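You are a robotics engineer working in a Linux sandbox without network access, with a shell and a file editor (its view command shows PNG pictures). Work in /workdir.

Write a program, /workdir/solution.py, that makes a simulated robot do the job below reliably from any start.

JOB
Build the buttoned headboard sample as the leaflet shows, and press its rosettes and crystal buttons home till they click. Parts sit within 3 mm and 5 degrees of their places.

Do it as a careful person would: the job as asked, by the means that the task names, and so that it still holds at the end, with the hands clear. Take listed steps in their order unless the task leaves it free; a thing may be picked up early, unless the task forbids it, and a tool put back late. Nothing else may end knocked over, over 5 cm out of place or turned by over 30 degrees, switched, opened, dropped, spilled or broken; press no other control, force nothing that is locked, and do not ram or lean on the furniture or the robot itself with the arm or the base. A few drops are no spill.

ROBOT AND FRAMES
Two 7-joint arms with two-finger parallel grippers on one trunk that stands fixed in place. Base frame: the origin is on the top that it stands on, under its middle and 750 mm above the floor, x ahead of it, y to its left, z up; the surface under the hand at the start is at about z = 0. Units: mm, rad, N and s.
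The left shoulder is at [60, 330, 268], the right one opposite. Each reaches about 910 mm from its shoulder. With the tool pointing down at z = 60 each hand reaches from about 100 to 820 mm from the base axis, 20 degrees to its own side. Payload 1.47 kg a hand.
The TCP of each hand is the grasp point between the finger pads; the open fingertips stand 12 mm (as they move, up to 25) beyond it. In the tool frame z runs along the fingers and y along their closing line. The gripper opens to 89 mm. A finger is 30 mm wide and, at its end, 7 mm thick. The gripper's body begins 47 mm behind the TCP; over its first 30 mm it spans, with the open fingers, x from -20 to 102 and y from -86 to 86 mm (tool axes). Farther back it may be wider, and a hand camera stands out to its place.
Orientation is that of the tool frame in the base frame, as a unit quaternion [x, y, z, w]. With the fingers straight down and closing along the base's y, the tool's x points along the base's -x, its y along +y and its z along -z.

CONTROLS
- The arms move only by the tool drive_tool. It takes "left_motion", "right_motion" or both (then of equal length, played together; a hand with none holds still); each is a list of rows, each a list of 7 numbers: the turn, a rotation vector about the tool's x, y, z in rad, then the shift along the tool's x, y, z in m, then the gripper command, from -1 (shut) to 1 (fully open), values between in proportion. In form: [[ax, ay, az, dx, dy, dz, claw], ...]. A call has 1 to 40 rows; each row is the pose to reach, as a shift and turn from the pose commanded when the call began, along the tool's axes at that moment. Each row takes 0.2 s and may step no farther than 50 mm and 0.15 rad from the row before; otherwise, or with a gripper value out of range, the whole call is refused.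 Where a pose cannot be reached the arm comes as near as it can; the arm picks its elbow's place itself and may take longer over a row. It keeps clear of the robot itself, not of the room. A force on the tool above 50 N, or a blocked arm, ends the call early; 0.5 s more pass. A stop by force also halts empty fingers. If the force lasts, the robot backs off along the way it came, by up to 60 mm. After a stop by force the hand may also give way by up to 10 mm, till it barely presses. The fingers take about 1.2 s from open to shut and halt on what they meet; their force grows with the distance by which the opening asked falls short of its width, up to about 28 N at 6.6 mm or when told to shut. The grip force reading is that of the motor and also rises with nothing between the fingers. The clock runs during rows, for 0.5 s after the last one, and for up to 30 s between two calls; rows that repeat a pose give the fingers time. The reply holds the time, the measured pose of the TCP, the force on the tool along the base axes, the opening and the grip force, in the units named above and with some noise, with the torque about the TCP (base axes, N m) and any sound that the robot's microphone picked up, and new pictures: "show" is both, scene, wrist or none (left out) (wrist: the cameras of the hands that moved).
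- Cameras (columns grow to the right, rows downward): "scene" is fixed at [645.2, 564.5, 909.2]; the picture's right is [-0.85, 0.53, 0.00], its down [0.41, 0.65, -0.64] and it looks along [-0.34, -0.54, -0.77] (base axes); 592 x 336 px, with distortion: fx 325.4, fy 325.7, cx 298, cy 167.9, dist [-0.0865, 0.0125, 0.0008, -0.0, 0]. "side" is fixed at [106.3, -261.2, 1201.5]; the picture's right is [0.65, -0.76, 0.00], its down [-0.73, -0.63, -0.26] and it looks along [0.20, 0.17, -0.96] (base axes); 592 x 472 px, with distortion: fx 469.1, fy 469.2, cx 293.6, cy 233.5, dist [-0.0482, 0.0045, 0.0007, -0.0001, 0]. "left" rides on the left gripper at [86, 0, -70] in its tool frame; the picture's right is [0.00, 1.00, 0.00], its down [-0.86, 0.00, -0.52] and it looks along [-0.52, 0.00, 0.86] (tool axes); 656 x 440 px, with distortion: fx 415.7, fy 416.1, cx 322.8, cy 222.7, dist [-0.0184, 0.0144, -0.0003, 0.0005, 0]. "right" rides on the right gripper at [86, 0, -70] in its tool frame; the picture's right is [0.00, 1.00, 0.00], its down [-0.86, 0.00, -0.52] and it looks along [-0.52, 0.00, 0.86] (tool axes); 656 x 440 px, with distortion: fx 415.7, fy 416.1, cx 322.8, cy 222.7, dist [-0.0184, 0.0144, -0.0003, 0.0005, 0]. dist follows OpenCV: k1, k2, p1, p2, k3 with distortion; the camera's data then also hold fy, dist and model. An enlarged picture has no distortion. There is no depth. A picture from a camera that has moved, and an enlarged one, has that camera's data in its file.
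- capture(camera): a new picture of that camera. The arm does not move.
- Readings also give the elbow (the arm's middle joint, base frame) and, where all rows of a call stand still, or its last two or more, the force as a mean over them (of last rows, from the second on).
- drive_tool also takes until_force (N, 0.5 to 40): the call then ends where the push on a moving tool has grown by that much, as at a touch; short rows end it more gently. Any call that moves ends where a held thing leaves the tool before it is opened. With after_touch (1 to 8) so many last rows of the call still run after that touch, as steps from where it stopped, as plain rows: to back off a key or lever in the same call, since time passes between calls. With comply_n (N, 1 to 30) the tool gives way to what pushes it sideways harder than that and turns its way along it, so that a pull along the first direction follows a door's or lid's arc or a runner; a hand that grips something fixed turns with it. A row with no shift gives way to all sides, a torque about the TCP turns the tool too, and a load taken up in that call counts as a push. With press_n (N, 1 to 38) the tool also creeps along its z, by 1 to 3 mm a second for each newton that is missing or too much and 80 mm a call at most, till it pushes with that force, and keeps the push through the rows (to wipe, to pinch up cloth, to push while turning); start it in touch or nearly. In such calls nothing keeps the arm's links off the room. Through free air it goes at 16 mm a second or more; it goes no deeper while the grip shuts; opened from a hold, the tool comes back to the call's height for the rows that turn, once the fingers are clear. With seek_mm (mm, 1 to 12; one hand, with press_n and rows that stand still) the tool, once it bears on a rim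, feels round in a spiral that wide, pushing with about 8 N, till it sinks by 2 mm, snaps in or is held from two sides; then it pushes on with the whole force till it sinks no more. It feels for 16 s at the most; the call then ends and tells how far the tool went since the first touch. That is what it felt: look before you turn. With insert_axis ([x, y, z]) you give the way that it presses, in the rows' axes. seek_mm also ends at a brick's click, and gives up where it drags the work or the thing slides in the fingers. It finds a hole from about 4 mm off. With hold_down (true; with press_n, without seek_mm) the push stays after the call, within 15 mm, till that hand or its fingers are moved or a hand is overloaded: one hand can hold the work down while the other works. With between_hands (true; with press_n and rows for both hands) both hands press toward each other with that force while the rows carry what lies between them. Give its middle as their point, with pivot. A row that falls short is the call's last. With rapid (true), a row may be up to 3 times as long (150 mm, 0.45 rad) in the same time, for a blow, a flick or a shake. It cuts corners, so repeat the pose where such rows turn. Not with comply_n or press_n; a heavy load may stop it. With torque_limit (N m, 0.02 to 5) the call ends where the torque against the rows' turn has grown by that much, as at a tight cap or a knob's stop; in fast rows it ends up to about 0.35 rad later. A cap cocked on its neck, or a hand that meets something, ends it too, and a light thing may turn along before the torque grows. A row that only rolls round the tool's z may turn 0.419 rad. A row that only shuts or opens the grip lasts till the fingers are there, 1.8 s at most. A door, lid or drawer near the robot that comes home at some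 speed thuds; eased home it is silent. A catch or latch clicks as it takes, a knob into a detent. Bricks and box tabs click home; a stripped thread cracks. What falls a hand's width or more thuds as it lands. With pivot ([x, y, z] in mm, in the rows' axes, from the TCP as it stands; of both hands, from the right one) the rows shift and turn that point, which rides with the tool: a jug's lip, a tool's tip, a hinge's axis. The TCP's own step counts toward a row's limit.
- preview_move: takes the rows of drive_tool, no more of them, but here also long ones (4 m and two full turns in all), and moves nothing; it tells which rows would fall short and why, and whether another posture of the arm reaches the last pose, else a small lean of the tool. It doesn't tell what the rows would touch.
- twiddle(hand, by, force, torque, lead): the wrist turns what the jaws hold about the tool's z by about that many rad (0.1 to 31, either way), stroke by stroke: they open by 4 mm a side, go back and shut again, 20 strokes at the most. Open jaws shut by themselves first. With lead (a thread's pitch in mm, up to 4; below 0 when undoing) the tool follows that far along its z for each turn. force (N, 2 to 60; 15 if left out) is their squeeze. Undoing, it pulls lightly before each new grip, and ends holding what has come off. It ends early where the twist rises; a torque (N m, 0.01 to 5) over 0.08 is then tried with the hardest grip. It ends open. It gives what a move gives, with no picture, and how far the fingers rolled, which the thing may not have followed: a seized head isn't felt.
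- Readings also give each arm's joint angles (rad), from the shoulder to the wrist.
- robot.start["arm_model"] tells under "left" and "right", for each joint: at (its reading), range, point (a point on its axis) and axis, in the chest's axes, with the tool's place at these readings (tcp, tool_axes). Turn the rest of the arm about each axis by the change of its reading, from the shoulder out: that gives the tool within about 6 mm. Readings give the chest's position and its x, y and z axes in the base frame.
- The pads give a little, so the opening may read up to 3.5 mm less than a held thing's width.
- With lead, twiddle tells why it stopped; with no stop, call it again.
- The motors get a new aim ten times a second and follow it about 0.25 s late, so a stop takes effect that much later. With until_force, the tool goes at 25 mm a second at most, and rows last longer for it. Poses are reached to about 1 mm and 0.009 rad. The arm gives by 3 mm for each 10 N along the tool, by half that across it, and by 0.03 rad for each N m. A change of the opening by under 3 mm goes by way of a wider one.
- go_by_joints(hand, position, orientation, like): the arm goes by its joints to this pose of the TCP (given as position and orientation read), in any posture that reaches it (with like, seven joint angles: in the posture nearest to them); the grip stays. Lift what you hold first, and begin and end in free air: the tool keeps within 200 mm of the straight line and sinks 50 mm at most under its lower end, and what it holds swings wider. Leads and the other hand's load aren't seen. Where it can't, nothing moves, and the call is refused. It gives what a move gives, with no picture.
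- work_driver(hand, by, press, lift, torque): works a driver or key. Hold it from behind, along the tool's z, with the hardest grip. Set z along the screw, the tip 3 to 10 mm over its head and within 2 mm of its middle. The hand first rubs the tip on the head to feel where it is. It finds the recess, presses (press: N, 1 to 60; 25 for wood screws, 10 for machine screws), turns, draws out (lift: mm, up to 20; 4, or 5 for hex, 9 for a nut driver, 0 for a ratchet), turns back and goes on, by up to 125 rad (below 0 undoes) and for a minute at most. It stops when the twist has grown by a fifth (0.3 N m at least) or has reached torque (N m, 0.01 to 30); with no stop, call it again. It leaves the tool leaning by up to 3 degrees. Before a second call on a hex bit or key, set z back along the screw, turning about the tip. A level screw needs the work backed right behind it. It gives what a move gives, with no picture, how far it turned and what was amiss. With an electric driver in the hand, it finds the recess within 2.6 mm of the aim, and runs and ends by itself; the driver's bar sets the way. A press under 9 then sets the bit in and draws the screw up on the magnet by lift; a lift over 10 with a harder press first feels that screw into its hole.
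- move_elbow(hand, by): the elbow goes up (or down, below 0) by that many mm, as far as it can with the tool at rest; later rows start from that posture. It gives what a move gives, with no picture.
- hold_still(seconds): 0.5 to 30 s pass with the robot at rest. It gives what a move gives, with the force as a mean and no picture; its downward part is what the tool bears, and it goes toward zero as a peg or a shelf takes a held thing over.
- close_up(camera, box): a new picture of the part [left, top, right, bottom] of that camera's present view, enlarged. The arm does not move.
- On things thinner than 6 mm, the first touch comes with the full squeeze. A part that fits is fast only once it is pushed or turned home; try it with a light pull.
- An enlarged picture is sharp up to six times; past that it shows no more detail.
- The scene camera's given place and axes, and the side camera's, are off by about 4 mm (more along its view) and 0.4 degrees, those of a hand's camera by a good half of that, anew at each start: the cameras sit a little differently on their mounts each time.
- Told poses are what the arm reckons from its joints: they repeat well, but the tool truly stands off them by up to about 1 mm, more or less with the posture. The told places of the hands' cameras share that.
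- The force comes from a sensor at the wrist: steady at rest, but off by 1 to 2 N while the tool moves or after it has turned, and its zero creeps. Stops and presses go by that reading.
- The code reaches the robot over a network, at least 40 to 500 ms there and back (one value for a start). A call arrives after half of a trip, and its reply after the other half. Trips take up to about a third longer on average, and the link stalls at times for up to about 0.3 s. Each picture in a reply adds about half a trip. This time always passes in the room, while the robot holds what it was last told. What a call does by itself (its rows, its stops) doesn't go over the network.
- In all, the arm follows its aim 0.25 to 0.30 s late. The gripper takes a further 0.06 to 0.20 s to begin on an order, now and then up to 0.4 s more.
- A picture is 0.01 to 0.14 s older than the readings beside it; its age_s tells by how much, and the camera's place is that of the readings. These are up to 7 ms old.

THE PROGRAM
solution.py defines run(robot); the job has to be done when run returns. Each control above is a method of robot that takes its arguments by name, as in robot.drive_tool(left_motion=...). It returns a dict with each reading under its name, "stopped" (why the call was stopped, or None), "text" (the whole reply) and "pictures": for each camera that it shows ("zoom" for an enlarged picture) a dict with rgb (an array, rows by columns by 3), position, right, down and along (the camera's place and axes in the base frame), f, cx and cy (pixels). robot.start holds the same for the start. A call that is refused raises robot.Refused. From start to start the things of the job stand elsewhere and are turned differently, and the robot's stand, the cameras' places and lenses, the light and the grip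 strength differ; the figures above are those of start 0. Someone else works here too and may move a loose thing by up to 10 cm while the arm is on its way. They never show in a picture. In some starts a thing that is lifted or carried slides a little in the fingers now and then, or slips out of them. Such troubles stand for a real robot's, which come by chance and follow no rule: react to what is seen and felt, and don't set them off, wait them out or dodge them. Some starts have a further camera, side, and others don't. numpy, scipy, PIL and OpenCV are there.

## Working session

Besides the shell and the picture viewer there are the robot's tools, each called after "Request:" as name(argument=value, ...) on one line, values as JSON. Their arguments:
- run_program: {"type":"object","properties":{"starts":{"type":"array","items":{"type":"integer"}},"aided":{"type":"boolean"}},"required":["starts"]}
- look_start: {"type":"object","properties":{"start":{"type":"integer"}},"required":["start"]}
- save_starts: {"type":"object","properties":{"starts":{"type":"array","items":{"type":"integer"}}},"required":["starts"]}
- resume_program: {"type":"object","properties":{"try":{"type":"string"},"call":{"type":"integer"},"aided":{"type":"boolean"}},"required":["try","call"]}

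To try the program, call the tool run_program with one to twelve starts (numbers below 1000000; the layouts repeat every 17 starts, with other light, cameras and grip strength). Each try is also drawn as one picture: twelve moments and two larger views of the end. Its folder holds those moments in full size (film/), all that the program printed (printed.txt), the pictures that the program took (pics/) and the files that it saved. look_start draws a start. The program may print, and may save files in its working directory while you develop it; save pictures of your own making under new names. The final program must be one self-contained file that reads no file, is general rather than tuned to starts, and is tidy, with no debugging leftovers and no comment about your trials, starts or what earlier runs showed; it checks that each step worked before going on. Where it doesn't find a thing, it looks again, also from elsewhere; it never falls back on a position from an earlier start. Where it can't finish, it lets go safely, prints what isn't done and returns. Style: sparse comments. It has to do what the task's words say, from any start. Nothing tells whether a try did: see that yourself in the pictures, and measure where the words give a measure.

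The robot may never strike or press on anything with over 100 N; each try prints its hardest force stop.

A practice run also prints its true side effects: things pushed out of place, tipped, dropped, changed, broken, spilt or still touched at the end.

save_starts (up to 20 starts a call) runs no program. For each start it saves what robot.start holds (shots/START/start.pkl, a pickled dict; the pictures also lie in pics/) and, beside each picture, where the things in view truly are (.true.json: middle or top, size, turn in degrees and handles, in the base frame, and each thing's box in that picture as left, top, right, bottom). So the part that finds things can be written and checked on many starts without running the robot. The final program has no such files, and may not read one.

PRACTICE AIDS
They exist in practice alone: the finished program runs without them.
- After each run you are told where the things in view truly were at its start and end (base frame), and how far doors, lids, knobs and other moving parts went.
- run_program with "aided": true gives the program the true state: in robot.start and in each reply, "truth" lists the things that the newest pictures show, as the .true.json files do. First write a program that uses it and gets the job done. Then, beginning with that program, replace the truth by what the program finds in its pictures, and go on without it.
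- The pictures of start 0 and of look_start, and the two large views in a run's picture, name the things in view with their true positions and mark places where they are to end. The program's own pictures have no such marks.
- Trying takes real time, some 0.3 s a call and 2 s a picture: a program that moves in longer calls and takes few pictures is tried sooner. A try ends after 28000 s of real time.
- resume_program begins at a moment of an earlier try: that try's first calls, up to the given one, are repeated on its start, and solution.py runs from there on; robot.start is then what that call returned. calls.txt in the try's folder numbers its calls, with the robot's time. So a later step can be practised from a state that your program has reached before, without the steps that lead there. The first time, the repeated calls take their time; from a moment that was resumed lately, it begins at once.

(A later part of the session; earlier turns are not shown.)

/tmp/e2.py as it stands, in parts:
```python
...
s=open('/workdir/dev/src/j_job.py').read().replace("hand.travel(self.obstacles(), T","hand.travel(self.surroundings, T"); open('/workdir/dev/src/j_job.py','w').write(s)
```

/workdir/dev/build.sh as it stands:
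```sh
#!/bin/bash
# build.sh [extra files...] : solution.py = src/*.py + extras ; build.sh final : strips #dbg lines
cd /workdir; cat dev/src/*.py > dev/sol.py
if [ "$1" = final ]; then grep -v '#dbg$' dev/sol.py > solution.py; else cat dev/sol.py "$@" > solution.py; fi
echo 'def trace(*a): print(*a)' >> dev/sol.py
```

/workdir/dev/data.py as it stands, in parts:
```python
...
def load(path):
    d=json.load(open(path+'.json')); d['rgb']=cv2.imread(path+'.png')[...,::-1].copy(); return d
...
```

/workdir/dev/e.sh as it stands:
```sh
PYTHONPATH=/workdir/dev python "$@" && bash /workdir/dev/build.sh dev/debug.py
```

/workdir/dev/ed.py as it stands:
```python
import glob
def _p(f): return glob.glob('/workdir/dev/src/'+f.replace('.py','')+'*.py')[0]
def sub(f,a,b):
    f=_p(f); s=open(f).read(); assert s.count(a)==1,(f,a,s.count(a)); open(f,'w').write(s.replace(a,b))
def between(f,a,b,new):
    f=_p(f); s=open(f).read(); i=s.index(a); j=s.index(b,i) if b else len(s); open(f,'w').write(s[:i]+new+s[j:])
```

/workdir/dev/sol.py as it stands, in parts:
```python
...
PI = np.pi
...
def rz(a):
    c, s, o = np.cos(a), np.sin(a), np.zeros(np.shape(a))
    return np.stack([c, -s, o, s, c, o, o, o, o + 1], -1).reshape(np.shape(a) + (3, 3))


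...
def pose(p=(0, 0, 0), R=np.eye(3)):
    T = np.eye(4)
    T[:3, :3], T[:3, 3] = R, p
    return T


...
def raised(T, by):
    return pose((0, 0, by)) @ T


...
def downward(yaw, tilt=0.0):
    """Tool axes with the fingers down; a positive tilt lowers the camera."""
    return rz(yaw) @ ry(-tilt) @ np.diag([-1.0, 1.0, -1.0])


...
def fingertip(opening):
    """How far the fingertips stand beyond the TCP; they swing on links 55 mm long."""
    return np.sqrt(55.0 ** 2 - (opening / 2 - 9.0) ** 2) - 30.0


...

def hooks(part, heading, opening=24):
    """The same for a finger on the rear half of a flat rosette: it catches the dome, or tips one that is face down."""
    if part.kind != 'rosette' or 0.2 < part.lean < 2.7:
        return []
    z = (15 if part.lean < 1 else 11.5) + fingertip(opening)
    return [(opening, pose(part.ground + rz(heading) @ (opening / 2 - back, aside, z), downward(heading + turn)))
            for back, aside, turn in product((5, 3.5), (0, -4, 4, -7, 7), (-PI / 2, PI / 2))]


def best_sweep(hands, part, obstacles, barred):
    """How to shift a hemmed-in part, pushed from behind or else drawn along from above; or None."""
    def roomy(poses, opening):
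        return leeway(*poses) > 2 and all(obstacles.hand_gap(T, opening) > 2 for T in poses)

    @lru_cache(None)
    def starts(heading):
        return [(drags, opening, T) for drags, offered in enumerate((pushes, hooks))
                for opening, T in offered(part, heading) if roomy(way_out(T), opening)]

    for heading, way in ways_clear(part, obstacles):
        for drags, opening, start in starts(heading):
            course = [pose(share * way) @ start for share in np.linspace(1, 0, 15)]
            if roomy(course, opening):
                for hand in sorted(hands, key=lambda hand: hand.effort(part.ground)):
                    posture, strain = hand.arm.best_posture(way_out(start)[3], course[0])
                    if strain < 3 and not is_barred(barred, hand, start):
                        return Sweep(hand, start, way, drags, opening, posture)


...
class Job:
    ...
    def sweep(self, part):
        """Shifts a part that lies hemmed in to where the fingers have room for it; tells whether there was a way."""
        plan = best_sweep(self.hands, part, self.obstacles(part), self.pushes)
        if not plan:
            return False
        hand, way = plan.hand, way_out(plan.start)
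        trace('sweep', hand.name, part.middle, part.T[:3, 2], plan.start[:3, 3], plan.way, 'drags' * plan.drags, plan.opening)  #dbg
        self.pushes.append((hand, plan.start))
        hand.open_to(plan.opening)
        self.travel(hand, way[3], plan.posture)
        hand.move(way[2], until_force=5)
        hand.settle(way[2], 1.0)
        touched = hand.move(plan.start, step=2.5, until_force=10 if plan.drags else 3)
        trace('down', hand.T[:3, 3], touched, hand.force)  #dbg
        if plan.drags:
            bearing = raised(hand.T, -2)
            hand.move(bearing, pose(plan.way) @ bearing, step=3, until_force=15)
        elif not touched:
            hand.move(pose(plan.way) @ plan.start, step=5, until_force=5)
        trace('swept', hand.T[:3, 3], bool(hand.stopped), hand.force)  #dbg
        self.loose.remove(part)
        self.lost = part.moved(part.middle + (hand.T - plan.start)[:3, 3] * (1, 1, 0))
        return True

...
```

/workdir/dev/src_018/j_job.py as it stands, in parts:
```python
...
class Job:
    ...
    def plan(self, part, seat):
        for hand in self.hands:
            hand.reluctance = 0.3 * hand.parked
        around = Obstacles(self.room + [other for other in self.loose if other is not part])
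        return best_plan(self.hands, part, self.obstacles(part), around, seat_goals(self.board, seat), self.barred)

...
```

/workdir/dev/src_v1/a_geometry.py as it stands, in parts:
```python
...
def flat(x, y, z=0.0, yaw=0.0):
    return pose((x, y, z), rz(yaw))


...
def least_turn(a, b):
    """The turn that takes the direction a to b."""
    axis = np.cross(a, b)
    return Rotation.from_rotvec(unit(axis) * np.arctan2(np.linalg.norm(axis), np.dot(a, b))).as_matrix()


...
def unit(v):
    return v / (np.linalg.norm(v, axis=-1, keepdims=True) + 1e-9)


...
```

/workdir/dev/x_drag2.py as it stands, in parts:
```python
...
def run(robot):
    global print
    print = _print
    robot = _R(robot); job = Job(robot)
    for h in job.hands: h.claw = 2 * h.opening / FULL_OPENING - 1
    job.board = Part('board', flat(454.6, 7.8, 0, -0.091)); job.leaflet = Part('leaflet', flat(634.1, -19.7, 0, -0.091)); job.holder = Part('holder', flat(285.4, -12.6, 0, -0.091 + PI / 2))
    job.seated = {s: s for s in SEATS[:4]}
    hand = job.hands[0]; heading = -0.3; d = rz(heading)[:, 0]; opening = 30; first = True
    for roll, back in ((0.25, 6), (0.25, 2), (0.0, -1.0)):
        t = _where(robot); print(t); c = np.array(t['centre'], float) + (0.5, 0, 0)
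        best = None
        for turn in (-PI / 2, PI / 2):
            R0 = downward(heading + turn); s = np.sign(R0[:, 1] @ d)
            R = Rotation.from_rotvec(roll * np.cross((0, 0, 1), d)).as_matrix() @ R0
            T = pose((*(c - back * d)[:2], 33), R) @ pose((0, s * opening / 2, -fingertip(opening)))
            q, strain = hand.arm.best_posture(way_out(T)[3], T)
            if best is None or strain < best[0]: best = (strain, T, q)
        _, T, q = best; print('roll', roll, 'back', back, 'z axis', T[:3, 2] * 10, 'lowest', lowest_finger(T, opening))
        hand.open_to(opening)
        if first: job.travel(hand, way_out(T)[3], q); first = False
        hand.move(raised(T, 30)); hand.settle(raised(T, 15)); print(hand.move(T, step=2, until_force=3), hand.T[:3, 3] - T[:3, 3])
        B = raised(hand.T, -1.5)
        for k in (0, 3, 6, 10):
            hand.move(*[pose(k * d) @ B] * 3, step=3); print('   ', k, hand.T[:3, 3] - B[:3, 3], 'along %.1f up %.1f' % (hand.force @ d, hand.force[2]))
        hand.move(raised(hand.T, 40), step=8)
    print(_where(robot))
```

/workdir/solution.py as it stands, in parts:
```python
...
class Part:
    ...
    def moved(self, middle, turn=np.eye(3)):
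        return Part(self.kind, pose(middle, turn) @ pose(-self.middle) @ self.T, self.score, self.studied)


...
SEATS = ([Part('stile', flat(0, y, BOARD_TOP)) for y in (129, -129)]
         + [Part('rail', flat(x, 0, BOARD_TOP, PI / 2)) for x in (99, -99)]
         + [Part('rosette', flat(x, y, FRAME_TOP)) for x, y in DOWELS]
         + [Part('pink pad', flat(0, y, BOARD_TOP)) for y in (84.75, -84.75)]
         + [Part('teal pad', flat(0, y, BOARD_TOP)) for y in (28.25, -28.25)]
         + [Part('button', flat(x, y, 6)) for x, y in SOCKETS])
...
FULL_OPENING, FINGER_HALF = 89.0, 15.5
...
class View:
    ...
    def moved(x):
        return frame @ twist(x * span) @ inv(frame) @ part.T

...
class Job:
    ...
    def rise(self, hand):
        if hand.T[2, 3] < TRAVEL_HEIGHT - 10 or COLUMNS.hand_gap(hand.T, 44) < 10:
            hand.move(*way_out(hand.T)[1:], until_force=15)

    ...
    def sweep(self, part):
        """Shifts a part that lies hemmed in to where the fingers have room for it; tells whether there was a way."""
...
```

Request:
resume_program(try="035_start4", call=536, aided=true)

```text
start 4: the program ran to its end; ended at 1271 s after 38 calls; force stops 0; side effects: none; picture: runs/041_start4/film.png
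truly, at the start (base frame, mm): plywood backboard middle [454.0, 7.0, 24.0], turned -95.0 degrees; short stile middle [441.0, -196.0, 9.0], turned -6.0 degrees; long rail middle [431.0, -330.0, 9.0], turned -178.0 degrees; short stile middle [466.0, -263.0, 9.0], turned -2.0 degrees; long rail middle [452.0, -389.0, 9.0], turned 2.0 degrees; pink velvet pad middle [364.0, 305.0, 13.0], turned -6.0 degrees; teal velvet pad middle [187.0, 209.0, 13.0], turned -12.0 degrees; teal velvet pad middle [509.0, 263.0, 13.0], turned 175.0 degrees; pink velvet pad middle [656.0, 305.0, 13.0], turned 174.0 degrees; corner rosette middle [446.0, 456.0, 9.0], turned -20.0 degrees; corner rosette middle [555.0, 424.0, 9.0], turned -35.0 degrees; corner rosette middle [278.0, 272.0, 9.0], turned 20.0 degrees; corner rosette middle [317.0, 529.0, 9.0], turned -75.0 degrees; crystal stud button middle [288.0, 141.0, 31.0], turned 89.0 degrees; crystal stud button middle [172.0, -91.0, 25.0], turned -177.0 degrees; crystal stud button middle [215.0, -140.0, 25.0], turned 4.0 degrees
truly, at the end (base frame, mm): plywood backboard middle [454.0, 7.0, 24.0], turned -95.0 degrees; short stile middle [441.0, -122.0, 27.0], turned -5.0 degrees; long rail middle [354.0, 17.0, 27.0], turned -95.0 degrees; short stile middle [466.0, 136.0, 27.0], turned -5.0 degrees; long rail middle [553.0, -2.0, 27.0], turned 85.0 degrees; pink velvet pad middle [364.0, 305.0, 13.0], turned -6.0 degrees; teal velvet pad middle [187.0, 209.0, 13.0], turned -12.0 degrees; teal velvet pad middle [509.0, 263.0, 13.0], turned 175.0 degrees; pink velvet pad middle [656.0, 305.0, 13.0], turned 174.0 degrees; corner rosette middle [564.0, 126.0, 45.0], turned 4.0 degrees; corner rosette middle [343.0, -112.0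, 45.0], turned 135.0 degrees; corner rosette middle [397.0, 111.0, 27.0], turned 89.0 degrees; corner rosette middle [403.0, 76.0, 27.0], turned 138.0 degrees; crystal stud button middle [288.0, 142.0, 31.0], turned 89.0 degrees; crystal stud button middle [172.0, -91.0, 25.0], turned -177.0 degrees; crystal stud button middle [202.0, -184.0, 23.0], turned -31.0 degrees
{'name': 'corner rosette', 'centre': [393.0, 78.0, 27.0], 'size': [28.0, 28.0, 18.0], 'yaw': 138.0, 'tilt': 180, 'foot_top_z': [18.0, 36.0]}
roll 0.25 back 6 z axis [-2.4  0.7 -9.7] lowest 23.72235152795539
[0] via [ 504.3 -210.9  300. ]
True [ 0.3 -0.9  2.6]
    0 [-0.1  0.1  0.8] along -1.4 up 3.5
    3 [ 1.9 -1.   1. ] along -2.2 up 5.2
    6 [ 7.  -2.4  1.1] along -1.2 up 5.8
    10 [ 9.3 -2.8  0.9] along -1.9 up 8.6
{'name': 'corner rosette', 'centre': [397.0, 78.0, 27.0], 'size': [28.0, 28.0, 18.0], 'yaw': 138.0, 'tilt': 180, 'foot_top_z': [18.0, 36.0]}
roll 0.25 back 2 z axis [-2.4  0.7 -9.7] lowest 23.72235152795539
True [0.6 0.1 2.7]
    0 [ 0.4 -0.2  1.2] along -0.5 up 4.1
    3 [ 2.7 -1.2  1.1] along -1.7 up 7.2
    6 [ 5.8 -2.1  1.3] along -1.5 up 8.6
    10 [ 9.5 -3.1  1.6] along -2.9 up 12.5
{'name': 'corner rosette', 'centre': [401.0, 76.0, 27.0], 'size': [28.0, 28.0, 18.0], 'yaw': 138.0, 'tilt': 180, 'foot_top_z': [18.0, 36.0]}
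roll 0.0 back -1.0 z axis [  0.   0. -10.] lowest 33.0
True [ 0.5 -0.2  3.2]
    0 [ 0.1 -0.1  1.4] along -0.2 up 2.6
    3 [ 3.9 -1.8  1.6] along -0.9 up 6.2
    6 [ 5.4 -2.1  1.7] along -0.7 up 9.1
    10 [ 9.7 -3.1  0.8] along -0.9 up 11.1
{'name': 'corner rosette', 'centre': [403.0, 76.0, 27.0], 'size': [28.0, 28.0, 18.0], 'yaw': 138.0, 'tilt': 180, 'foot_top_z': [18.0, 36.0]}
```

```bash
cd /workdir/dev; cat > /tmp/e1.py <<'EOF'
from ed import *
between('h_plan', 'def hooks(', 'def best_sweep(', '''def hooks(part, heading, opening=24):
    """The same for a finger's inner edge on the rear slope of an upright rosette's dome."""
    ways = product((5, 3.5), (0, -4, 4, -7, 7), (-PI / 2, PI / 2)) if part.kind == 'rosette' and part.lean < 0.2 else ()
    return [(opening, pose(part.ground + rz(heading) @ (opening / 2 - back, aside, 15 + fingertip(opening)),
                           downward(heading + turn))) for back, aside, turn in ways]


''')
sub('j_job', "until_force=10 if plan.drags else 3)", "until_force=3)")
sub('j_job', "bearing = raised(hand.T, -2)", "bearing = raised(hand.T, -1.5)")
EOF
bash e.sh /tmp/e1.py; awk 'length>120' src/*.py | grep -v dbg; cd ..; bash dev/build.sh dev/debug.py dev/x_corner.py
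```

```text
(no output)
```

Request:
run_program(starts=[0,4,6,8,14,16], aided=true)

```text
start 0: the program ran to its end; ended at 1694 s after 883 calls; force stops 0; side effects: none; picture: runs/042_start0/film.png
truly, at the start (base frame, mm): plywood backboard middle [479.0, -83.0, 24.0], turned -89.0 degrees; short stile middle [442.0, -285.0, 9.0], turned -3.0 degrees; long rail middle [436.0, -424.0, 9.0], turned -1.0 degrees; short stile middle [427.0, -358.0, 9.0], turned 9.0 degrees; long rail middle [434.0, -528.0, 9.0], turned -171.0 degrees; pink velvet pad middle [347.0, 173.0, 13.0], turned -5.0 degrees; teal velvet pad middle [258.0, 198.0, 13.0], turned -2.0 degrees; teal velvet pad middle [444.0, 176.0, 13.0], turned -4.0 degrees; pink velvet pad middle [552.0, 171.0, 13.0], turned 2.0 degrees; corner rosette middle [367.0, 300.0, 9.0], turned -26.0 degrees; corner rosette middle [633.0, 211.0, 9.0], turned -122.0 degrees; corner rosette middle [450.0, 320.0, 9.0], turned 154.0 degrees; corner rosette middle [222.0, 374.0, 9.0], turned -35.0 degrees; crystal stud button middle [265.0, 74.0, 25.0], turned 54.0 degrees; crystal stud button middle [161.0, -13.0, 25.0], turned 102.0 degrees; crystal stud button middle [184.0, -280.0, 25.0], turned -139.0 degrees
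truly, at the end (base frame, mm): plywood backboard middle [479.0, -83.0, 24.0], turned -89.0 degrees; short stile middle [478.0, 47.0, 27.0], turned 1.0 degrees; long rail middle [380.0, -83.0, 27.0], turned 91.0 degrees; short stile middle [481.0, -212.0, 27.0], turned -179.0 degrees; long rail middle [579.0, -81.0, 27.0], turned -89.0 degrees; pink velvet pad middle [347.0, 173.0, 13.0], turned -5.0 degrees; teal velvet pad middle [258.0, 198.0, 13.0], turned -2.0 degrees; teal velvet pad middle [444.0, 176.0, 13.0], turned -4.0 degrees; pink velvet pad middle [552.0, 171.0, 13.0], turned 2.0 degrees; corner rosette middle [379.0, 45.0, 45.0], turned -84.0 degrees; corner rosette middle [577.0, 47.0, 45.0], turned 40.0 degrees; corner rosette middle [580.0, -210.0, 45.0], turned -96.0 degrees; corner rosette middle [382.0, -213.0, 45.0], turned 158.0 degrees; crystal stud button middle [265.0, 74.0, 25.0], turned 54.0 degrees; crystal stud button middle [161.0, -13.0, 25.0], turned 102.0 degrees; crystal stud button middle [184.0, -280.0, 25.0], turned -139.0 degrees

start 4: the program ran to its end; ended at 2008 s after 852 calls; force stops 0; side effects: none; picture: runs/042_start4/film.png
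truly, at the start (base frame, mm): plywood backboard middle [454.0, 7.0, 24.0], turned -95.0 degrees; short stile middle [441.0, -196.0, 9.0], turned -6.0 degrees; long rail middle [431.0, -330.0, 9.0], turned -178.0 degrees; short stile middle [466.0, -263.0, 9.0], turned -2.0 degrees; long rail middle [452.0, -389.0, 9.0], turned 2.0 degrees; pink velvet pad middle [364.0, 305.0, 13.0], turned -6.0 degrees; teal velvet pad middle [187.0, 209.0, 13.0], turned -12.0 degrees; teal velvet pad middle [509.0, 263.0, 13.0], turned 175.0 degrees; pink velvet pad middle [656.0, 305.0, 13.0], turned 174.0 degrees; corner rosette middle [446.0, 456.0, 9.0], turned -20.0 degrees; corner rosette middle [555.0, 424.0, 9.0], turned -35.0 degrees; corner rosette middle [278.0, 272.0, 9.0], turned 20.0 degrees; corner rosette middle [317.0, 529.0, 9.0], turned -75.0 degrees; crystal stud button middle [288.0, 141.0, 31.0], turned 89.0 degrees; crystal stud button middle [172.0, -91.0, 25.0], turned -177.0 degrees; crystal stud button middle [215.0, -140.0, 25.0], turned 4.0 degrees
truly, at the end (base frame, mm): plywood backboard middle [453.0, 7.0, 24.0], turned -95.0 degrees; short stile middle [441.0, -122.0, 27.0], turned -5.0 degrees; long rail middle [354.0, 17.0, 27.0], turned -95.0 degrees; short stile middle [465.0, 136.0, 27.0], turned -6.0 degrees; long rail middle [553.0, -2.0, 27.0], turned 85.0 degrees; pink velvet pad middle [364.0, 305.0, 13.0], turned -6.0 degrees; teal velvet pad middle [187.0, 209.0, 13.0], turned -12.0 degrees; teal velvet pad middle [509.0, 263.0, 13.0], turned 175.0 degrees; pink velvet pad middle [656.0, 305.0, 13.0], turned 174.0 degrees; corner rosette middle [564.0, 126.0, 45.0], turned 5.0 degrees; corner rosette middle [343.0, -112.0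, 45.0], turned -96.0 degrees; corner rosette middle [367.0, 145.0, 45.0], turned -44.0 degrees; corner rosette middle [540.0, -131.0, 45.0], turned 60.0 degrees; crystal stud button middle [288.0, 141.0, 31.0], turned 89.0 degrees; crystal stud button middle [172.0, -91.0, 25.0], turned -177.0 degrees; crystal stud button middle [215.0, -140.0, 25.0], turned 4.0 degrees

start 6: the program ran to its end; ended at 2845 s after 1073 calls; force stops 0; side effects: none; picture: runs/042_start6/film.png
truly, at the start (base frame, mm): plywood backboard middle [468.0, 5.0, 24.0], turned -95.0 degrees; short stile middle [445.0, -193.0, 9.0], turned -6.0 degrees; long rail middle [310.0, -324.0, 9.0], turned 175.0 degrees; short stile middle [445.0, -258.0, 9.0], turned 0.0 degrees; long rail middle [470.0, -418.0, 9.0], turned -14.0 degrees; pink velvet pad middle [373.0, 259.0, 13.0], turned 4.0 degrees; teal velvet pad middle [283.0, 283.0, 13.0], turned -4.0 degrees; teal velvet pad middle [472.0, 290.0, 13.0], turned 1.0 degrees; pink velvet pad middle [409.0, 451.0, 13.0], turned -104.0 degrees; corner rosette middle [598.0, 236.0, 9.0], turned 152.0 degrees; corner rosette middle [238.0, 449.0, 9.0], turned -121.0 degrees; corner rosette middle [549.0, 399.0, 9.0], turned 55.0 degrees; corner rosette middle [605.0, 384.0, 9.0], turned -5.0 degrees; crystal stud button middle [143.0, 189.0, 25.0], turned -10.0 degrees; crystal stud button middle [197.0, 201.0, 25.0], turned -24.0 degrees; crystal stud button middle [282.0, 137.0, 31.0], turned 86.0 degrees
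truly, at the end (base frame, mm): plywood backboard middle [468.0, 5.0, 24.0], turned -95.0 degrees; short stile middle [479.0, 134.0, 27.0], turned -5.0 degrees; long rail middle [369.0, 14.0, 27.0], turned -95.0 degrees; short stile middle [457.0, -124.0, 27.0], turned -5.0 degrees; long rail middle [567.0, -4.0, 27.0], turned 85.0 degrees; pink velvet pad middle [373.0, 259.0, 13.0], turned 4.0 degrees; teal velvet pad middle [283.0, 283.0, 13.0], turned -4.0 degrees; teal velvet pad middle [472.0, 290.0, 13.0], turned 1.0 degrees; pink velvet pad middle [409.0, 451.0, 13.0], turned -104.0 degrees; corner rosette middle [577.0, 125.0, 45.0], turned 87.0 degrees; corner rosette middle [380.0, 142.0, 45.0], turned -135.0 degrees; corner rosette middle [358.0, -115.0, 45.0], turned 109.0 degrees; corner rosette middle [556.0, -132.0, 45.0], turned -19.0 degrees; crystal stud button middle [143.0, 189.0, 25.0], turned -10.0 degrees; crystal stud button middle [197.0, 201.0, 25.0], turned -24.0 degrees; crystal stud button middle [282.0, 137.0, 31.0], turned 86.0 degrees

start 8: the program ran to its end; ended at 1728 s after 659 calls; force stops 0; side effects: none; picture: runs/042_start8/film.png
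truly, at the start (base frame, mm): plywood backboard middle [442.0, -106.0, 24.0], turned -91.0 degrees; short stile middle [471.0, -297.0, 9.0], turned -5.0 degrees; long rail middle [612.0, -432.0, 9.0], turned -9.0 degrees; short stile middle [445.0, -358.0, 9.0], turned 0.0 degrees; long rail middle [407.0, -567.0, 9.0], turned 171.0 degrees; pink velvet pad middle [354.0, 145.0, 13.0], turned -2.0 degrees; teal velvet pad middle [280.0, 175.0, 13.0], turned 0.0 degrees; teal velvet pad middle [475.0, 177.0, 13.0], turned 3.0 degrees; pink velvet pad middle [731.0, 286.0, 13.0], turned 158.0 degrees; corner rosette middle [91.0, 161.0, 9.0], turned 94.0 degrees; corner rosette middle [370.0, 374.0, 9.0], turned -106.0 degrees; corner rosette middle [182.0, 194.0, 9.0], turned 110.0 degrees; corner rosette middle [197.0, 369.0, 9.0], turned 58.0 degrees; crystal stud button middle [163.0, -33.0, 25.0], turned -145.0 degrees; crystal stud button middle [577.0, 127.0, 25.0], turned -129.0 degrees; crystal stud button middle [172.0, -109.0, 25.0], turned 52.0 degrees
truly, at the end (base frame, mm): plywood backboard middle [442.0, -105.0, 24.0], turned -91.0 degrees; short stile middle [445.0, 24.0, 27.0], turned -1.0 degrees; long rail middle [541.0, -108.0, 27.0], turned 89.0 degrees; short stile middle [438.0, -235.0, 27.0], turned -1.0 degrees; long rail middle [342.0, -102.0, 27.0], turned -91.0 degrees; pink velvet pad middle [354.0, 145.0, 13.0], turned -2.0 degrees; teal velvet pad middle [280.0, 175.0, 13.0], turned 0.0 degrees; teal velvet pad middle [475.0, 177.0, 13.0], turned 3.0 degrees; pink velvet pad middle [731.0, 286.0, 13.0], turned 158.0 degrees; corner rosette middle [340.0, -232.0, 45.0], turned 97.0 degrees; corner rosette middle [538.0, -237.0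, 45.0], turned 163.0 degrees; corner rosette middle [346.0, 26.0, 45.0], turned -132.0 degrees; corner rosette middle [544.0, 21.0, 45.0], turned 178.0 degrees; crystal stud button middle [163.0, -33.0, 25.0], turned -145.0 degrees; crystal stud button middle [577.0, 127.0, 25.0], turned -129.0 degrees; crystal stud button middle [172.0, -109.0, 25.0], turned 52.0 degrees

start 14: the program ran to its end; ended at 1815 s after 704 calls; force stops 0; side effects: none; picture: runs/042_start14/film.png
truly, at the start (base frame, mm): plywood backboard middle [449.0, -1.0, 24.0], turned -83.0 degrees; short stile middle [445.0, -195.0, 9.0], turned 0.0 degrees; long rail middle [437.0, -330.0, 9.0], turned -4.0 degrees; short stile middle [432.0, -249.0, 9.0], turned 1.0 degrees; long rail middle [325.0, -473.0, 9.0], turned 173.0 degrees; pink velvet pad middle [363.0, 274.0, 13.0], turned 0.0 degrees; teal velvet pad middle [282.0, 264.0, 13.0], turned 5.0 degrees; teal velvet pad middle [459.0, 273.0, 13.0], turned 1.0 degrees; pink velvet pad middle [612.0, 447.0, 13.0], turned 108.0 degrees; corner rosette middle [322.0, 401.0, 9.0], turned 140.0 degrees; corner rosette middle [469.0, 460.0, 9.0], turned 51.0 degrees; corner rosette middle [645.0, 336.0, 9.0], turned 18.0 degrees; corner rosette middle [412.0, 453.0, 9.0], turned 113.0 degrees; crystal stud button middle [120.0, 118.0, 25.0], turned -102.0 degrees; crystal stud button middle [565.0, 239.0, 25.0], turned -177.0 degrees; crystal stud button middle [206.0, -35.0, 25.0], turned -30.0 degrees
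truly, at the end (base frame, mm): plywood backboard middle [449.0, -1.0, 24.0], turned -83.0 degrees; short stile middle [465.0, -130.0, 27.0], turned 7.0 degrees; long rail middle [548.0, 10.0, 27.0], turned 97.0 degrees; short stile middle [433.0, 127.0, 27.0], turned 7.0 degrees; long rail middle [350.0, -13.0, 27.0], turned -83.0 degrees; pink velvet pad middle [363.0, 274.0, 13.0], turned 0.0 degrees; teal velvet pad middle [282.0, 264.0, 13.0], turned 5.0 degrees; teal velvet pad middle [459.0, 273.0, 13.0], turned 1.0 degrees; pink velvet pad middle [612.0, 447.0, 13.0], turned 108.0 degrees; corner rosette middle [367.0, -142.0, 45.0], turned 165.0 degrees; corner rosette middle [335.0, 114.0, 45.0], turned 118.0 degrees; corner rosette middle [532.0, 139.0, 45.0], turned 55.0 degrees; corner rosette middle [563.0, -117.0, 45.0], turned -88.0 degrees; crystal stud button middle [120.0, 118.0, 25.0], turned -102.0 degrees; crystal stud button middle [565.0, 239.0, 25.0], turned -177.0 degrees; crystal stud button middle [206.0, -35.0, 25.0], turned -30.0 degrees

start 16: the program ran to its end; ended at 1764 s after 742 calls; force stops 0; side effects: none; picture: runs/042_start16/film.png
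truly, at the start (base frame, mm): plywood backboard middle [443.0, 87.0, 24.0], turned -87.0 degrees; short stile middle [445.0, -95.0, 9.0], turned 0.0 degrees; long rail middle [494.0, -221.0, 9.0], turned -5.0 degrees; short stile middle [467.0, -156.0, 9.0], turned -180.0 degrees; long rail middle [506.0, -377.0, 9.0], turned 29.0 degrees; pink velvet pad middle [355.0, 359.0, 13.0], turned 6.0 degrees; teal velvet pad middle [218.0, 392.0, 13.0], turned 29.0 degrees; teal velvet pad middle [437.0, 349.0, 13.0], turned 2.0 degrees; pink velvet pad middle [562.0, 337.0, 13.0], turned 4.0 degrees; corner rosette middle [415.0, 516.0, 9.0], turned 101.0 degrees; corner rosette middle [519.0, 480.0, 9.0], turned 19.0 degrees; corner rosette middle [282.0, 552.0, 9.0], turned -27.0 degrees; corner rosette middle [409.0, 611.0, 9.0], turned -175.0 degrees; crystal stud button middle [164.0, 8.0, 25.0], turned -90.0 degrees; crystal stud button middle [280.0, 190.0, 31.0], turned 90.0 degrees; crystal stud button middle [187.0, 150.0, 25.0], turned -117.0 degrees
truly, at the end (base frame, mm): plywood backboard middle [443.0, 87.0, 24.0], turned -87.0 degrees; short stile middle [437.0, 216.0, 27.0], turned 3.0 degrees; long rail middle [542.0, 92.0, 27.0], turned 93.0 degrees; short stile middle [449.0, -43.0, 27.0], turned -177.0 degrees; long rail middle [343.0, 82.0, 27.0], turned 93.0 degrees; pink velvet pad middle [355.0, 359.0, 13.0], turned 6.0 degrees; teal velvet pad middle [218.0, 392.0, 13.0], turned 29.0 degrees; teal velvet pad middle [437.0, 349.0, 13.0], turned 2.0 degrees; pink velvet pad middle [562.0, 337.0, 13.0], turned 4.0 degrees; corner rosette middle [350.0, -47.0, 45.0], turned -52.0 degrees; corner rosette middle [548.0, -37.0, 45.0], turned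 82.0 degrees; corner rosette middle [338.0, 211.0, 45.0], turned -22.0 degrees; corner rosette middle [536.0, 220.0, 45.0], turned -27.0 degrees; crystal stud button middle [164.0, 8.0, 25.0], turned -90.0 degrees; crystal stud button middle [280.0, 190.0, 31.0], turned 90.0 degrees; crystal stud button middle [187.0, 150.0, 25.0], turned -117.0 degrees
```

```bash
cd /workdir; for s in 0 4 6 8 14 16; do echo == $s; grep -E "sweep |swept|Stopped|Not seated|FORCED|^rosette:|STOPPED" runs/042_start$s/trace.txt | grep -v "forced" | cut -c1-170 | head -34; done
```

```text
== 0
[546] FORCED lean 1.35 [64.  94.5 70.9]
[618] FORCED flat [-68.   97.8  43.6]
[689] FORCED lean 1.35 [-63.9 -94.2  71.8]
[709] sweep left [411.1  14.   27.7] [ 0. -0.  1.] [418.8   8.5  58.6] [ 78.8 -13.9   0. ] drags 24
[715] swept [497.1  -6.1  59.6] False [-2.1 -0.6  2.9]
[761] sweep right [ 417.9 -183.    27.6] [0. 0. 1.] [ 424.4 -174.2   58.6] [77.6 19.4  0. ] drags 24
[766] swept [ 502.2 -155.7   60.2] False [-3.2 -0.3  5.5]
[807] FORCED flat [-68.8 -97.3  43.1]
[826] sweep left [ 411.8 -181.8   27.8] [ 0. -0.  1.] [ 419.6 -176.6   58.7] [99.  13.9  0. ] drags 24
[832] swept [ 519.2 -162.9   59.8] False [-2.2 -0.3  3.4]
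Stopped: rosettes done.
Not seated: 2 x pink pad, 2 x teal pad, 8 x button
== 4
[257] FORCED lean 1.35 [65.1 94.1 72.4]
[327] FORCED flat [-67.7  98.   42.9]
[378] sweep left [526.9  86.4  31.6] [-0.5 -0.9  0.1] [561.1  91.2  63.2] [-38.  -12.4   0. ]  0
[384] swept [540.2  84.3  67. ] True [0.4 0.3 1.3]
[427] sweep left [397.2 111.   28. ] [ 0. -0.  1.] [401.5 102.7  58.9] [  3.5 -99.9   0. ] drags 24
[432] swept [405.4   3.   60.1] False [0.  2.6 4.2]
[473] FORCED lean 1.35 [ 63.8 -93.5  71.8]
[494] sweep right [522.5  86.5  31.7] [-0.5 -0.9 -0. ] [555.9  94.2  64. ] [-38.  -12.4   0. ]  0
[499] swept [537.9  87.6  64.7] True [ 0.  -0.3  0. ]
[528] sweep right [512.1 -94.5  32. ] [ 0.2 -1.   0.1] [571.1 -80.9  52.9] [-26.8  29.7   0. ]  85
[533] swept [544.  -51.2  54. ] False [ 0.3 -0.1  0.1]
[590] sweep left [517.8  88.2  32.3] [-0.4 -0.9  0. ] [551.9  94.2  64.4] [-37.6 -13.7   0. ]  0
[596] swept [528.5  84.7  67.9] True [ 0.2 -0.1  1.1]
[625] sweep left [513.8  90.4  31.8] [-0.4 -0.9  0.1] [528.1 141.7  52.7] [-36.5 -16.3   0. ]  85
[633] swept [503.1 129.3  56.4] True [-0.2 -0.1  0.1]
[652] sweep left [502.4  95.1  31.8] [-0.3 -1.   0.1] [532.6 111.2  63.3] [-35.3 -18.8   0. ]  0
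[658] swept [513.3  99.4  66.8] True [ 0.4 -0.1  0.7]
[677] sweep right [501.   93.6  31.4] [-0.3 -0.9  0.1] [531.6 108.5  63.2] [-36.  -17.5   0. ]  0
[685] swept [512.6  99.5  67.1] True [0.1 0.1 0.6]
[767] FORCED flat [-67.9 -98.   42.7]
[789] sweep left [376.5 -82.9  27.7] [-0.  0.  1.] [382.2 -75.4  58.6] [ 29.1 136.9   0. ] drags 24
[797] swept [410.5  60.1  59.1] False [-1.4 -5.   7.3]
Stopped: rosettes done.
Not seated: 2 x pink pad, 2 x teal pad, 8 x button
== 6
[213] FORCED flat [68.1 97.7 45.4]
[284] FORCED lean 1.20 [-63.7  94.   72.3]
rosette: the rosette slipped out
[317] STOPPED go_by_joints stopped (right hand): the held thing left the tool; the commanded pose is now the measured one
[422] STOPPED drive_tool stopped in row 12 (right hand): the arm was blocked (forearm on something outside); the commanded pose is now the measured one
rosette: the hand met something on its way to the rosette
[551] FORCED flat [-67.4  97.9  44.7]
[572] sweep left [543.4  98.5  27.6] [-0.  0.  1.] [535.4  91.   58.5] [-79.8  -5.6   0. ] drags 24
[578] swept [456.9  85.5  59.2] False [3.  0.7 5.2]
[624] sweep left [410.4 108.2  27.7] [-0.  0.  1.] [417.4 102.   58.6] [ 96.1 -27.6   0. ] drags 24
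[630] swept [514.3  74.8  58.9] False [-0.2  0.  -0.2]
[685] FORCED lean 1.35 [-65.   93.7  70.8]
[706] sweep left [409.8 106.6  33.8] [ 0.6 -0.1  0.8] [413.5 160.1  53.4] [ 28.8 -27.8   0. ]  85
[712] swept [434.3 140.2  54.9] True [-0.5  0.7  3.4]
[733] sweep left [422.5  98.2  32.2] [ 1.  -0.2  0. ] [414.2 131.4  64.3] [  9.7 -38.8   0. ]  0
[739] swept [419.2 115.1  65.6] True [-0.5  0.9  1.5]
[760] sweep right [422.9 101.8  31.9] [ 1.  -0.2  0.1] [413.4 135.   63.3] [ 11.  -38.5   0. ]  0
[766] swept [420.7 110.8  68. ] True [-0.4  0.2  0.8]
[787] sweep left [423.4 101.   32. ] [ 1.  -0.2  0.1] [415.1 134.3  63.4] [  9.7 -38.8   0. ]  0
[793] swept [420.2 116.4  64.7] True [-0.8  0.9  1.4]
[822] sweep right [424.  100.   31.9] [ 1.  -0.2  0.1] [415.7 133.3  63.3] [  9.7 -38.8   0. ]  0
[827] swept [420.9 113.   65.5] True [-0.3  0.9  2.1]
[864] sweep left [424.5  98.8  32. ] [ 1.  -0.2  0.1] [417.4 132.3  63.4] [  8.3 -39.1   0. ]  0
[871] swept [420.  122.4  65.2] True [0.  0.9 1.8]
[892] sweep right [424.6  97.4  31.7] [ 1.  -0.2  0.1] [417.5 130.9  63.1] [  8.3 -39.1   0. ]  0
[899] swept [419.7 120.3  65.4] True [-0.3  0.9  1.7]
[920] sweep left [425.1  96.1  31.7] [ 1.  -0.2  0.1] [419.2 129.6  63.1] [  6.9 -39.4   0. ]  0
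[927] swept [421.2 122.6  63.3] True [0.  1.  1.7]
[948] sweep right [425.8  94.7  31.8] [ 1.  -0.3  0.1] [419.9 128.3  63.2] [  6.9 -39.4   0. ]  0
[953] swept [422.9 117.4  65.7] True [-0.1  1.1  1.9]
Stopped: rosettes done.
Not seated: 2 x pink pad, 2 x teal pad, 8 x button
== 8
[118] STOPPED drive_tool stopped in row 3 (right hand): the held thing left the tool; the commanded pose is now the measured one
[223] STOPPED drive_tool stopped in row 2 (right hand): the held thing left the tool; the commanded pose is now the measured one
[295] FORCED lean 1.35 [65.1 93.4 72.3]
rosette: no free way
[366] FORCED flat [-68.5 -97.6  43.3]
[416] sweep left [511.6 -12.6  27.2] [0. 0. 1.] [502.3 -18.5  58.1] [-30.9 -95.1   0. ] drags 24
[421] swept [ 472.4 -112.5   58.1] False [1.4 3.6 6.1]
[462] FORCED lean 1.20 [ 63.7 -94.6  71. ]
[481] sweep right [ 371.  -200.4   27.3] [-0.  0.  1.] [ 377.  -193.1   58.2] [ 33.9 135.8   0. ] drags 24
[488] swept [410.1 -58.2  59.7] False [-0.8 -2.9  6.2]
[536] sweep right [ 500.3 -205.8   27.2] [0. 0. 1.] [ 496.4 -195.5   58.1] [-52.  30.   0.] drags 24
[542] swept [ 447.1 -166.3   59.2] False [ 3.2 -1.9  5.4]
[579] FORCED flat [ 68.7 -97.7  45.9]
[598] sweep right [ 505.9 -205.2   27.2] [ 0. -0.  1.] [ 500.8 -197.3   58.1] [-22.3 158.4   0. ] drags 24
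[604] swept [479.4 -38.5  59.5] False [ 0.4 -3.6  5.6]
Stopped: rosettes done.
Not seated: 2 x pink pad, 2 x teal pad, 8 x button
== 14
[248] FORCED flat [-68.3  97.9  42.5]
[317] FORCED lean 1.20 [-63.6  93.5  72.5]
[368] sweep left [368.7  87.3  27.2] [ 0. -0.  1.] [374.4  79.8  58.1] [  33.3 -156.5    0. ] drags 24
[374] swept [407.6 -76.4  59.8] False [-1.2  4.3  6.6]
[416] FORCED flat [-68.1 -97.7  44. ]
[437] sweep left [428.2  87.7  27.8] [-0.3  0.  -0.9] [410.  136.7  37.3] [ 38.  -12.4   0. ]  85
[443] swept [448.1 124.2  37.7] False [-0.2  0.  -0.1]
[572] sweep left [ 392.9 -106.5   27.8] [0. 0. 1.] [ 399.8 -100.1   58.7] [95.1 30.9  0. ] drags 24
[577] swept [494.3 -69.4  59.7] False [-3.5 -1.3  5.1]
[619] FORCED lean 1.35 [-63.8 -94.5  72.1]
[640] sweep left [ 392.9 -104.6   27.5] [0. 0. 1.] [400.5 -96.6  58.5] [ 11.2 159.6   0. ] drags 24
[649] swept [412.8  62.2  59.5] False [ 0.  -4.2  6.5]
Stopped: rosettes done.
Not seated: 2 x pink pad, 2 x teal pad, 8 x button
== 16
[196] STOPPED drive_tool stopped in row 2 (right hand): the held thing left the tool; the commanded pose is now the measured one
[275] FORCED lean 1.35 [64.4 93.7 72.3]
[304] STOPPED drive_tool stopped in row 2 (left hand): the held thing left the tool; the commanded pose is now the measured one
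rosette: the rosette slipped out
rosette: the rosette isn't as it was
[401] FORCED flat [68.5 97.6 45.8]
[469] FORCED lean 1.35 [-63.9 -94.1  71.5]
[490] sweep left [498.9 180.4  27.4] [-0.  0.  1.] [495.  172.9  58.3] [-18.8 -35.3   0. ] drags 24
[496] swept [476.6 137.3  60.1] False [0.8 1.8 2.9]
[540] sweep left [399.4 -12.1  31.6] [0.5 0.9 0.1] [395.  -43.5  63.3] [ 5.6 39.6  0. ]  0
[544] swept [401.4  -3.7  63.6] False [ 0.   0.  -0.2]
[661] FORCED flat [-68.3 -98.1  43.3]
[682] sweep left [377.9 -15.6  27.5] [-0.  0.  1.] [382.7  -7.5  58.5] [ 16.7 159.1   0. ] drags 24
[690] swept [398.7 152.1  59.7] False [ 0.4 -3.4  5.5]
Stopped: rosettes done.
Not seated: 2 x pink pad, 2 x teal pad, 8 x button
```

```bash
cd /workdir; bash dev/build.sh final; awk 'length>120' solution.py; python3 /tmp/unused.py; grep -n "trace\|dbg" solution.py; diff dev/final_v1.py solution.py; md5sum solution.py
```

```text
unused def run
237a238,241
>     @property
>     def ground(self):
>         return np.array([*self.middle[:2], self.lowest])
> 
990a995,1005
> @dataclass
> class Sweep:
>     """How a hand shifts a part by `way`, with the tool at `start`; it `drags` if a finger bears on its top."""
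>     hand: object
>     start: np.ndarray
>     way: np.ndarray
>     drags: bool
>     opening: float
>     posture: np.ndarray
> 
> 
1132,1134c1147,1149
< def best_sweep(hands, part, obstacles, barred):
<     """A push that brings a hemmed-in part into the open, or at least stirs it: (hand, opening, start, way, posture)."""
<     cloud, ground, options = apply(raised(part.T, 2), part.shape.cloud), np.array([*part.middle[:2], part.lowest]), []
---
> def ways_clear(part, obstacles):
>     """Level shifts for a hemmed-in part, as (heading, shift); first those that are free and end in the open."""
>     cloud, options = apply(raised(part.T, 2), part.shape.cloud), []
1136,1137d1150
<     if room < -9:
<         return None
1141c1154
<     for heading, length in product(headings, range(40, 201, 20)):
---
>     for heading, length in product(headings, range(40, 201, 20)) if room > -9 else ():
1143c1156
<         hemmed = obstacles.distances(apply(flat(*ground + way, yaw_of(part.T)), girdle), slice(None)).min(0) < 1
---
>         hemmed = obstacles.distances(apply(flat(*part.ground + way, yaw_of(part.T)), girdle), slice(None)).min(0) < 1
1147a1161,1179
>     return [option[1:] for option in sorted(options, key=lambda option: option[0])]
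> 
> 
> def pushes(part, heading):
>     """Poses in which the fingers stand behind a part, as (opening, pose)."""
>     cloud = apply(part.T, part.shape.cloud) - part.ground
>     behind = (cloud @ rz(heading)[:, 0]).min() - 18
>     heights = [z for z in (5, 11, 18, 22, 28) if z < cloud[:, 2].max() - 5]
>     starts = [(opening, pose(part.ground + rz(heading) @ (behind, middle + aside, z + fingertip(opening)),
>                              downward(heading + turn)))
>               for z, (opening, turn, middle), aside in product(heights, PUSHERS, (0, -3, 3, -6, 6))]
>     return sorted(starts, key=lambda start: start[0])
> 
> 
> def hooks(part, heading, opening=24):
>     """The same for a finger's inner edge on the rear slope of an upright rosette's dome."""
>     ways = product((5, 3.5), (0, -4, 4, -7, 7), (-PI / 2, PI / 2)) if part.kind == 'rosette' and part.lean < 0.2 else ()
>     return [(opening, pose(part.ground + rz(heading) @ (opening / 2 - back, aside, 15 + fingertip(opening)),
>                            downward(heading + turn))) for back, aside, turn in ways]
1148a1181,1183
> 
> def best_sweep(hands, part, obstacles, barred):
>     """How to shift a hemmed-in part, pushed from behind or else drawn along from above; or None."""
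1154,1161c1189,1190
<         behind, found = ((cloud - ground) @ rz(heading)[:, 0]).min() - 18, []
<         heights = [z for z in (5, 11, 18, 28) if z < np.ptp(cloud[:, 2]) - 5]
<         for z, (opening, turn, middle), aside in product(heights, PUSHERS, (0, -3, 3, -6, 6)):
<             place = ground + rz(heading) @ (behind, middle + aside, z + fingertip(opening))
<             start = pose(place, downward(heading + turn))
<             if roomy(way_out(start), opening):
<                 found.append((opening, start))
<         return sorted(found, key=lambda option: option[0])
---
>         return [(drags, opening, T) for drags, offered in enumerate((pushes, hooks))
>                 for opening, T in offered(part, heading) if roomy(way_out(T), opening)]
1163,1164c1192,1193
<     for _, heading, way in sorted(options, key=lambda option: option[0]):
<         for opening, start in starts(heading):
---
>     for heading, way in ways_clear(part, obstacles):
>         for drags, opening, start in starts(heading):
1167c1196
<                 for hand in sorted(hands, key=lambda hand: hand.effort(ground)):
---
>                 for hand in sorted(hands, key=lambda hand: hand.effort(part.ground)):
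1170c1199
<                         return hand, opening, start, way, posture
---
>                         return Sweep(hand, start, way, drags, opening, posture)
1447c1476
<         self.barred, self.pushes = [], []
---
>         self.barred, self.pushes, self.patience = [], [], 4
1850,1852c1879,1881
<         """Pushes a part that lies hemmed in to where the fingers have room for it; tells whether there was a way."""
<         found = best_sweep(self.hands, part, self.obstacles(part), self.pushes)
<         if not found:
---
>         """Shifts a part that lies hemmed in to where the fingers have room for it; tells whether there was a way."""
>         plan = best_sweep(self.hands, part, self.obstacles(part), self.pushes)
>         if not plan:
1854,1861c1883,1894
<         hand, opening, start, way, posture = found
<         self.pushes.append((hand, start))
<         hand.open_to(opening)
<         self.travel(hand, way_out(start)[3], posture)
<         hand.move(way_out(start)[2], until_force=5)
<         hand.settle(way_out(start)[2], 1.0)
<         if not hand.move(start, step=2.5, until_force=3):
<             hand.move(pose(way) @ start, step=5, until_force=5)
---
>         hand, way = plan.hand, way_out(plan.start)
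>         self.pushes.append((hand, plan.start))
>         hand.open_to(plan.opening)
>         self.travel(hand, way[3], plan.posture)
>         hand.move(way[2], until_force=5)
>         hand.settle(way[2], 1.0)
>         touched = hand.move(plan.start, step=2.5, until_force=3)
>         if plan.drags:
>             bearing = raised(hand.T, -1.5)
>             hand.move(bearing, pose(plan.way) @ bearing, step=3, until_force=15)
>         elif not touched:
>             hand.move(pose(plan.way) @ plan.start, step=5, until_force=5)
1863c1896
<         self.lost = part.moved(part.middle + (hand.T - start)[:3, 3] * (1, 1, 0))
---
>         self.lost = part.moved(part.middle + (hand.T - plan.start)[:3, 3] * (1, 1, 0))
2083c2116,2117
<                 raise Stuck(f'no hand gets at a {kind}')
---
>                 why, self.patience = f'no hand gets at a {kind}', self.patience - 1
>                 raise self.lose(stubborn[0], why) if self.patience else Stuck(why)
8ffdc00776f66d59f68e934735e767c2  solution.py
```

```bash
cd /workdir; cp solution.py dev/final_v2.py; rm -rf dev/src_v2; cp -r dev/src dev/src_v2; cd dev; cat > /tmp/e1.py <<'EOF'
from ed import *
between('h_plan', 'def hooks(', 'def best_sweep(', '''def hooks(part, heading):
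    """The same for fingers that bear on a rosette: one's inner edge behind its dome, or both on top of its rim."""
    if part.kind == 'rosette' and part.lean < 0.2:
        opening, z, ways = 24, 15, product((7, 8.5), (0, -4, 4, -7, 7), (-PI / 2, PI / 2))
    elif part.kind == 'rosette' and 1.3 < part.lean < 1.8:
        opening, z, ways = 0, 25, product((-8, -3, 2), (0, -3, 3), (0, PI))
    else:
        return []
    return [(opening, pose(part.ground + rz(heading) @ (ahead, aside, z + fingertip(opening)),
                           downward(heading + turn))) for ahead, aside, turn in ways]


''')
sub('h_plan', """        return [(drags, opening, T) for drags, offered in enumerate((pushes, hooks))
""", """        return [(offered is hooks, opening, T) for offered in (hooks, pushes)
""")
sub('h_plan', "How to shift a hemmed-in part, pushed from behind or else drawn along from above; or None.", "How to shift a hemmed-in part, drawn along from above or pushed from behind; or None.")
EOF
bash e.sh /tmp/e1.py; cat > x_drag.py <<'EOF'


# dev: rim-standing rosette (resume 042_start4 at call 378)
class _R:
    def __init__(s, r):
        s.r = r; s.Refused = r.Refused; s.start = dict(pickle.load(open('/workdir/shots/0/start.pkl', 'rb'))); s.start.update({k: v for k, v in r.start.items() if k != 'pictures'})
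    def __getattr__(s, n): return getattr(s.r, n)
def _where(robot):
    o = robot.capture(camera='scene'); t = [t for t in o['truth'] if 'rosette' in t['name'] and 20 < t['centre'][2] < 39]
    return t
def run(robot):
    global print
    print = _print
    robot = _R(robot); job = Job(robot)
    for h in job.hands: h.claw = 2 * h.opening / FULL_OPENING - 1
    job.board = Part('board', flat(454.0, 7.3, 0, -0.091)); job.leaflet = Part('leaflet', flat(634.1, -19.7, 0, -0.091)); job.holder = Part('holder', flat(285.4, -12.6, 0, -0.091 + PI / 2))
    job.seated = {s: s for s in SEATS[:4]}
    print(_where(robot))
    part = Part('rosette', pose(R=least_turn((0, 0, 1), unit(np.array([-0.5, -0.87, 0.05]))))).moved((526.9, 86.4, 31.8))
    job.loose = [part, Part('rosette', flat(397.2, 111, 18))]
    print('sweep', job.sweep(part))
    for h in job.hands: job.rise(h)
    print(_where(robot))
EOF
grep -n "^\[37[0-9]\]" ../runs/042_start4/trace.txt | cut -c1-160; grep -n "def least_turn" -A5 src/a_geometry.py; cd ..; bash dev/build.sh dev/debug.py dev/x_drag.py
```

```text
132:[376] HEARD snap
133:[376] press height 0.9 True ['snap']
134:[378] sweep left [526.9  86.4  31.6] [-0.5 -0.9  0.1] [561.1  91.2  63.2] [-38.  -12.4   0. ]  0
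53:def least_turn(a, b):
54-    """The turn that takes the direction a to b."""
55-    axis = np.cross(a, b)
56-    return Rotation.from_rotvec(unit(axis) * np.arctan2(np.linalg.norm(axis), np.dot(a, b))).as_matrix()
57-
58-
```

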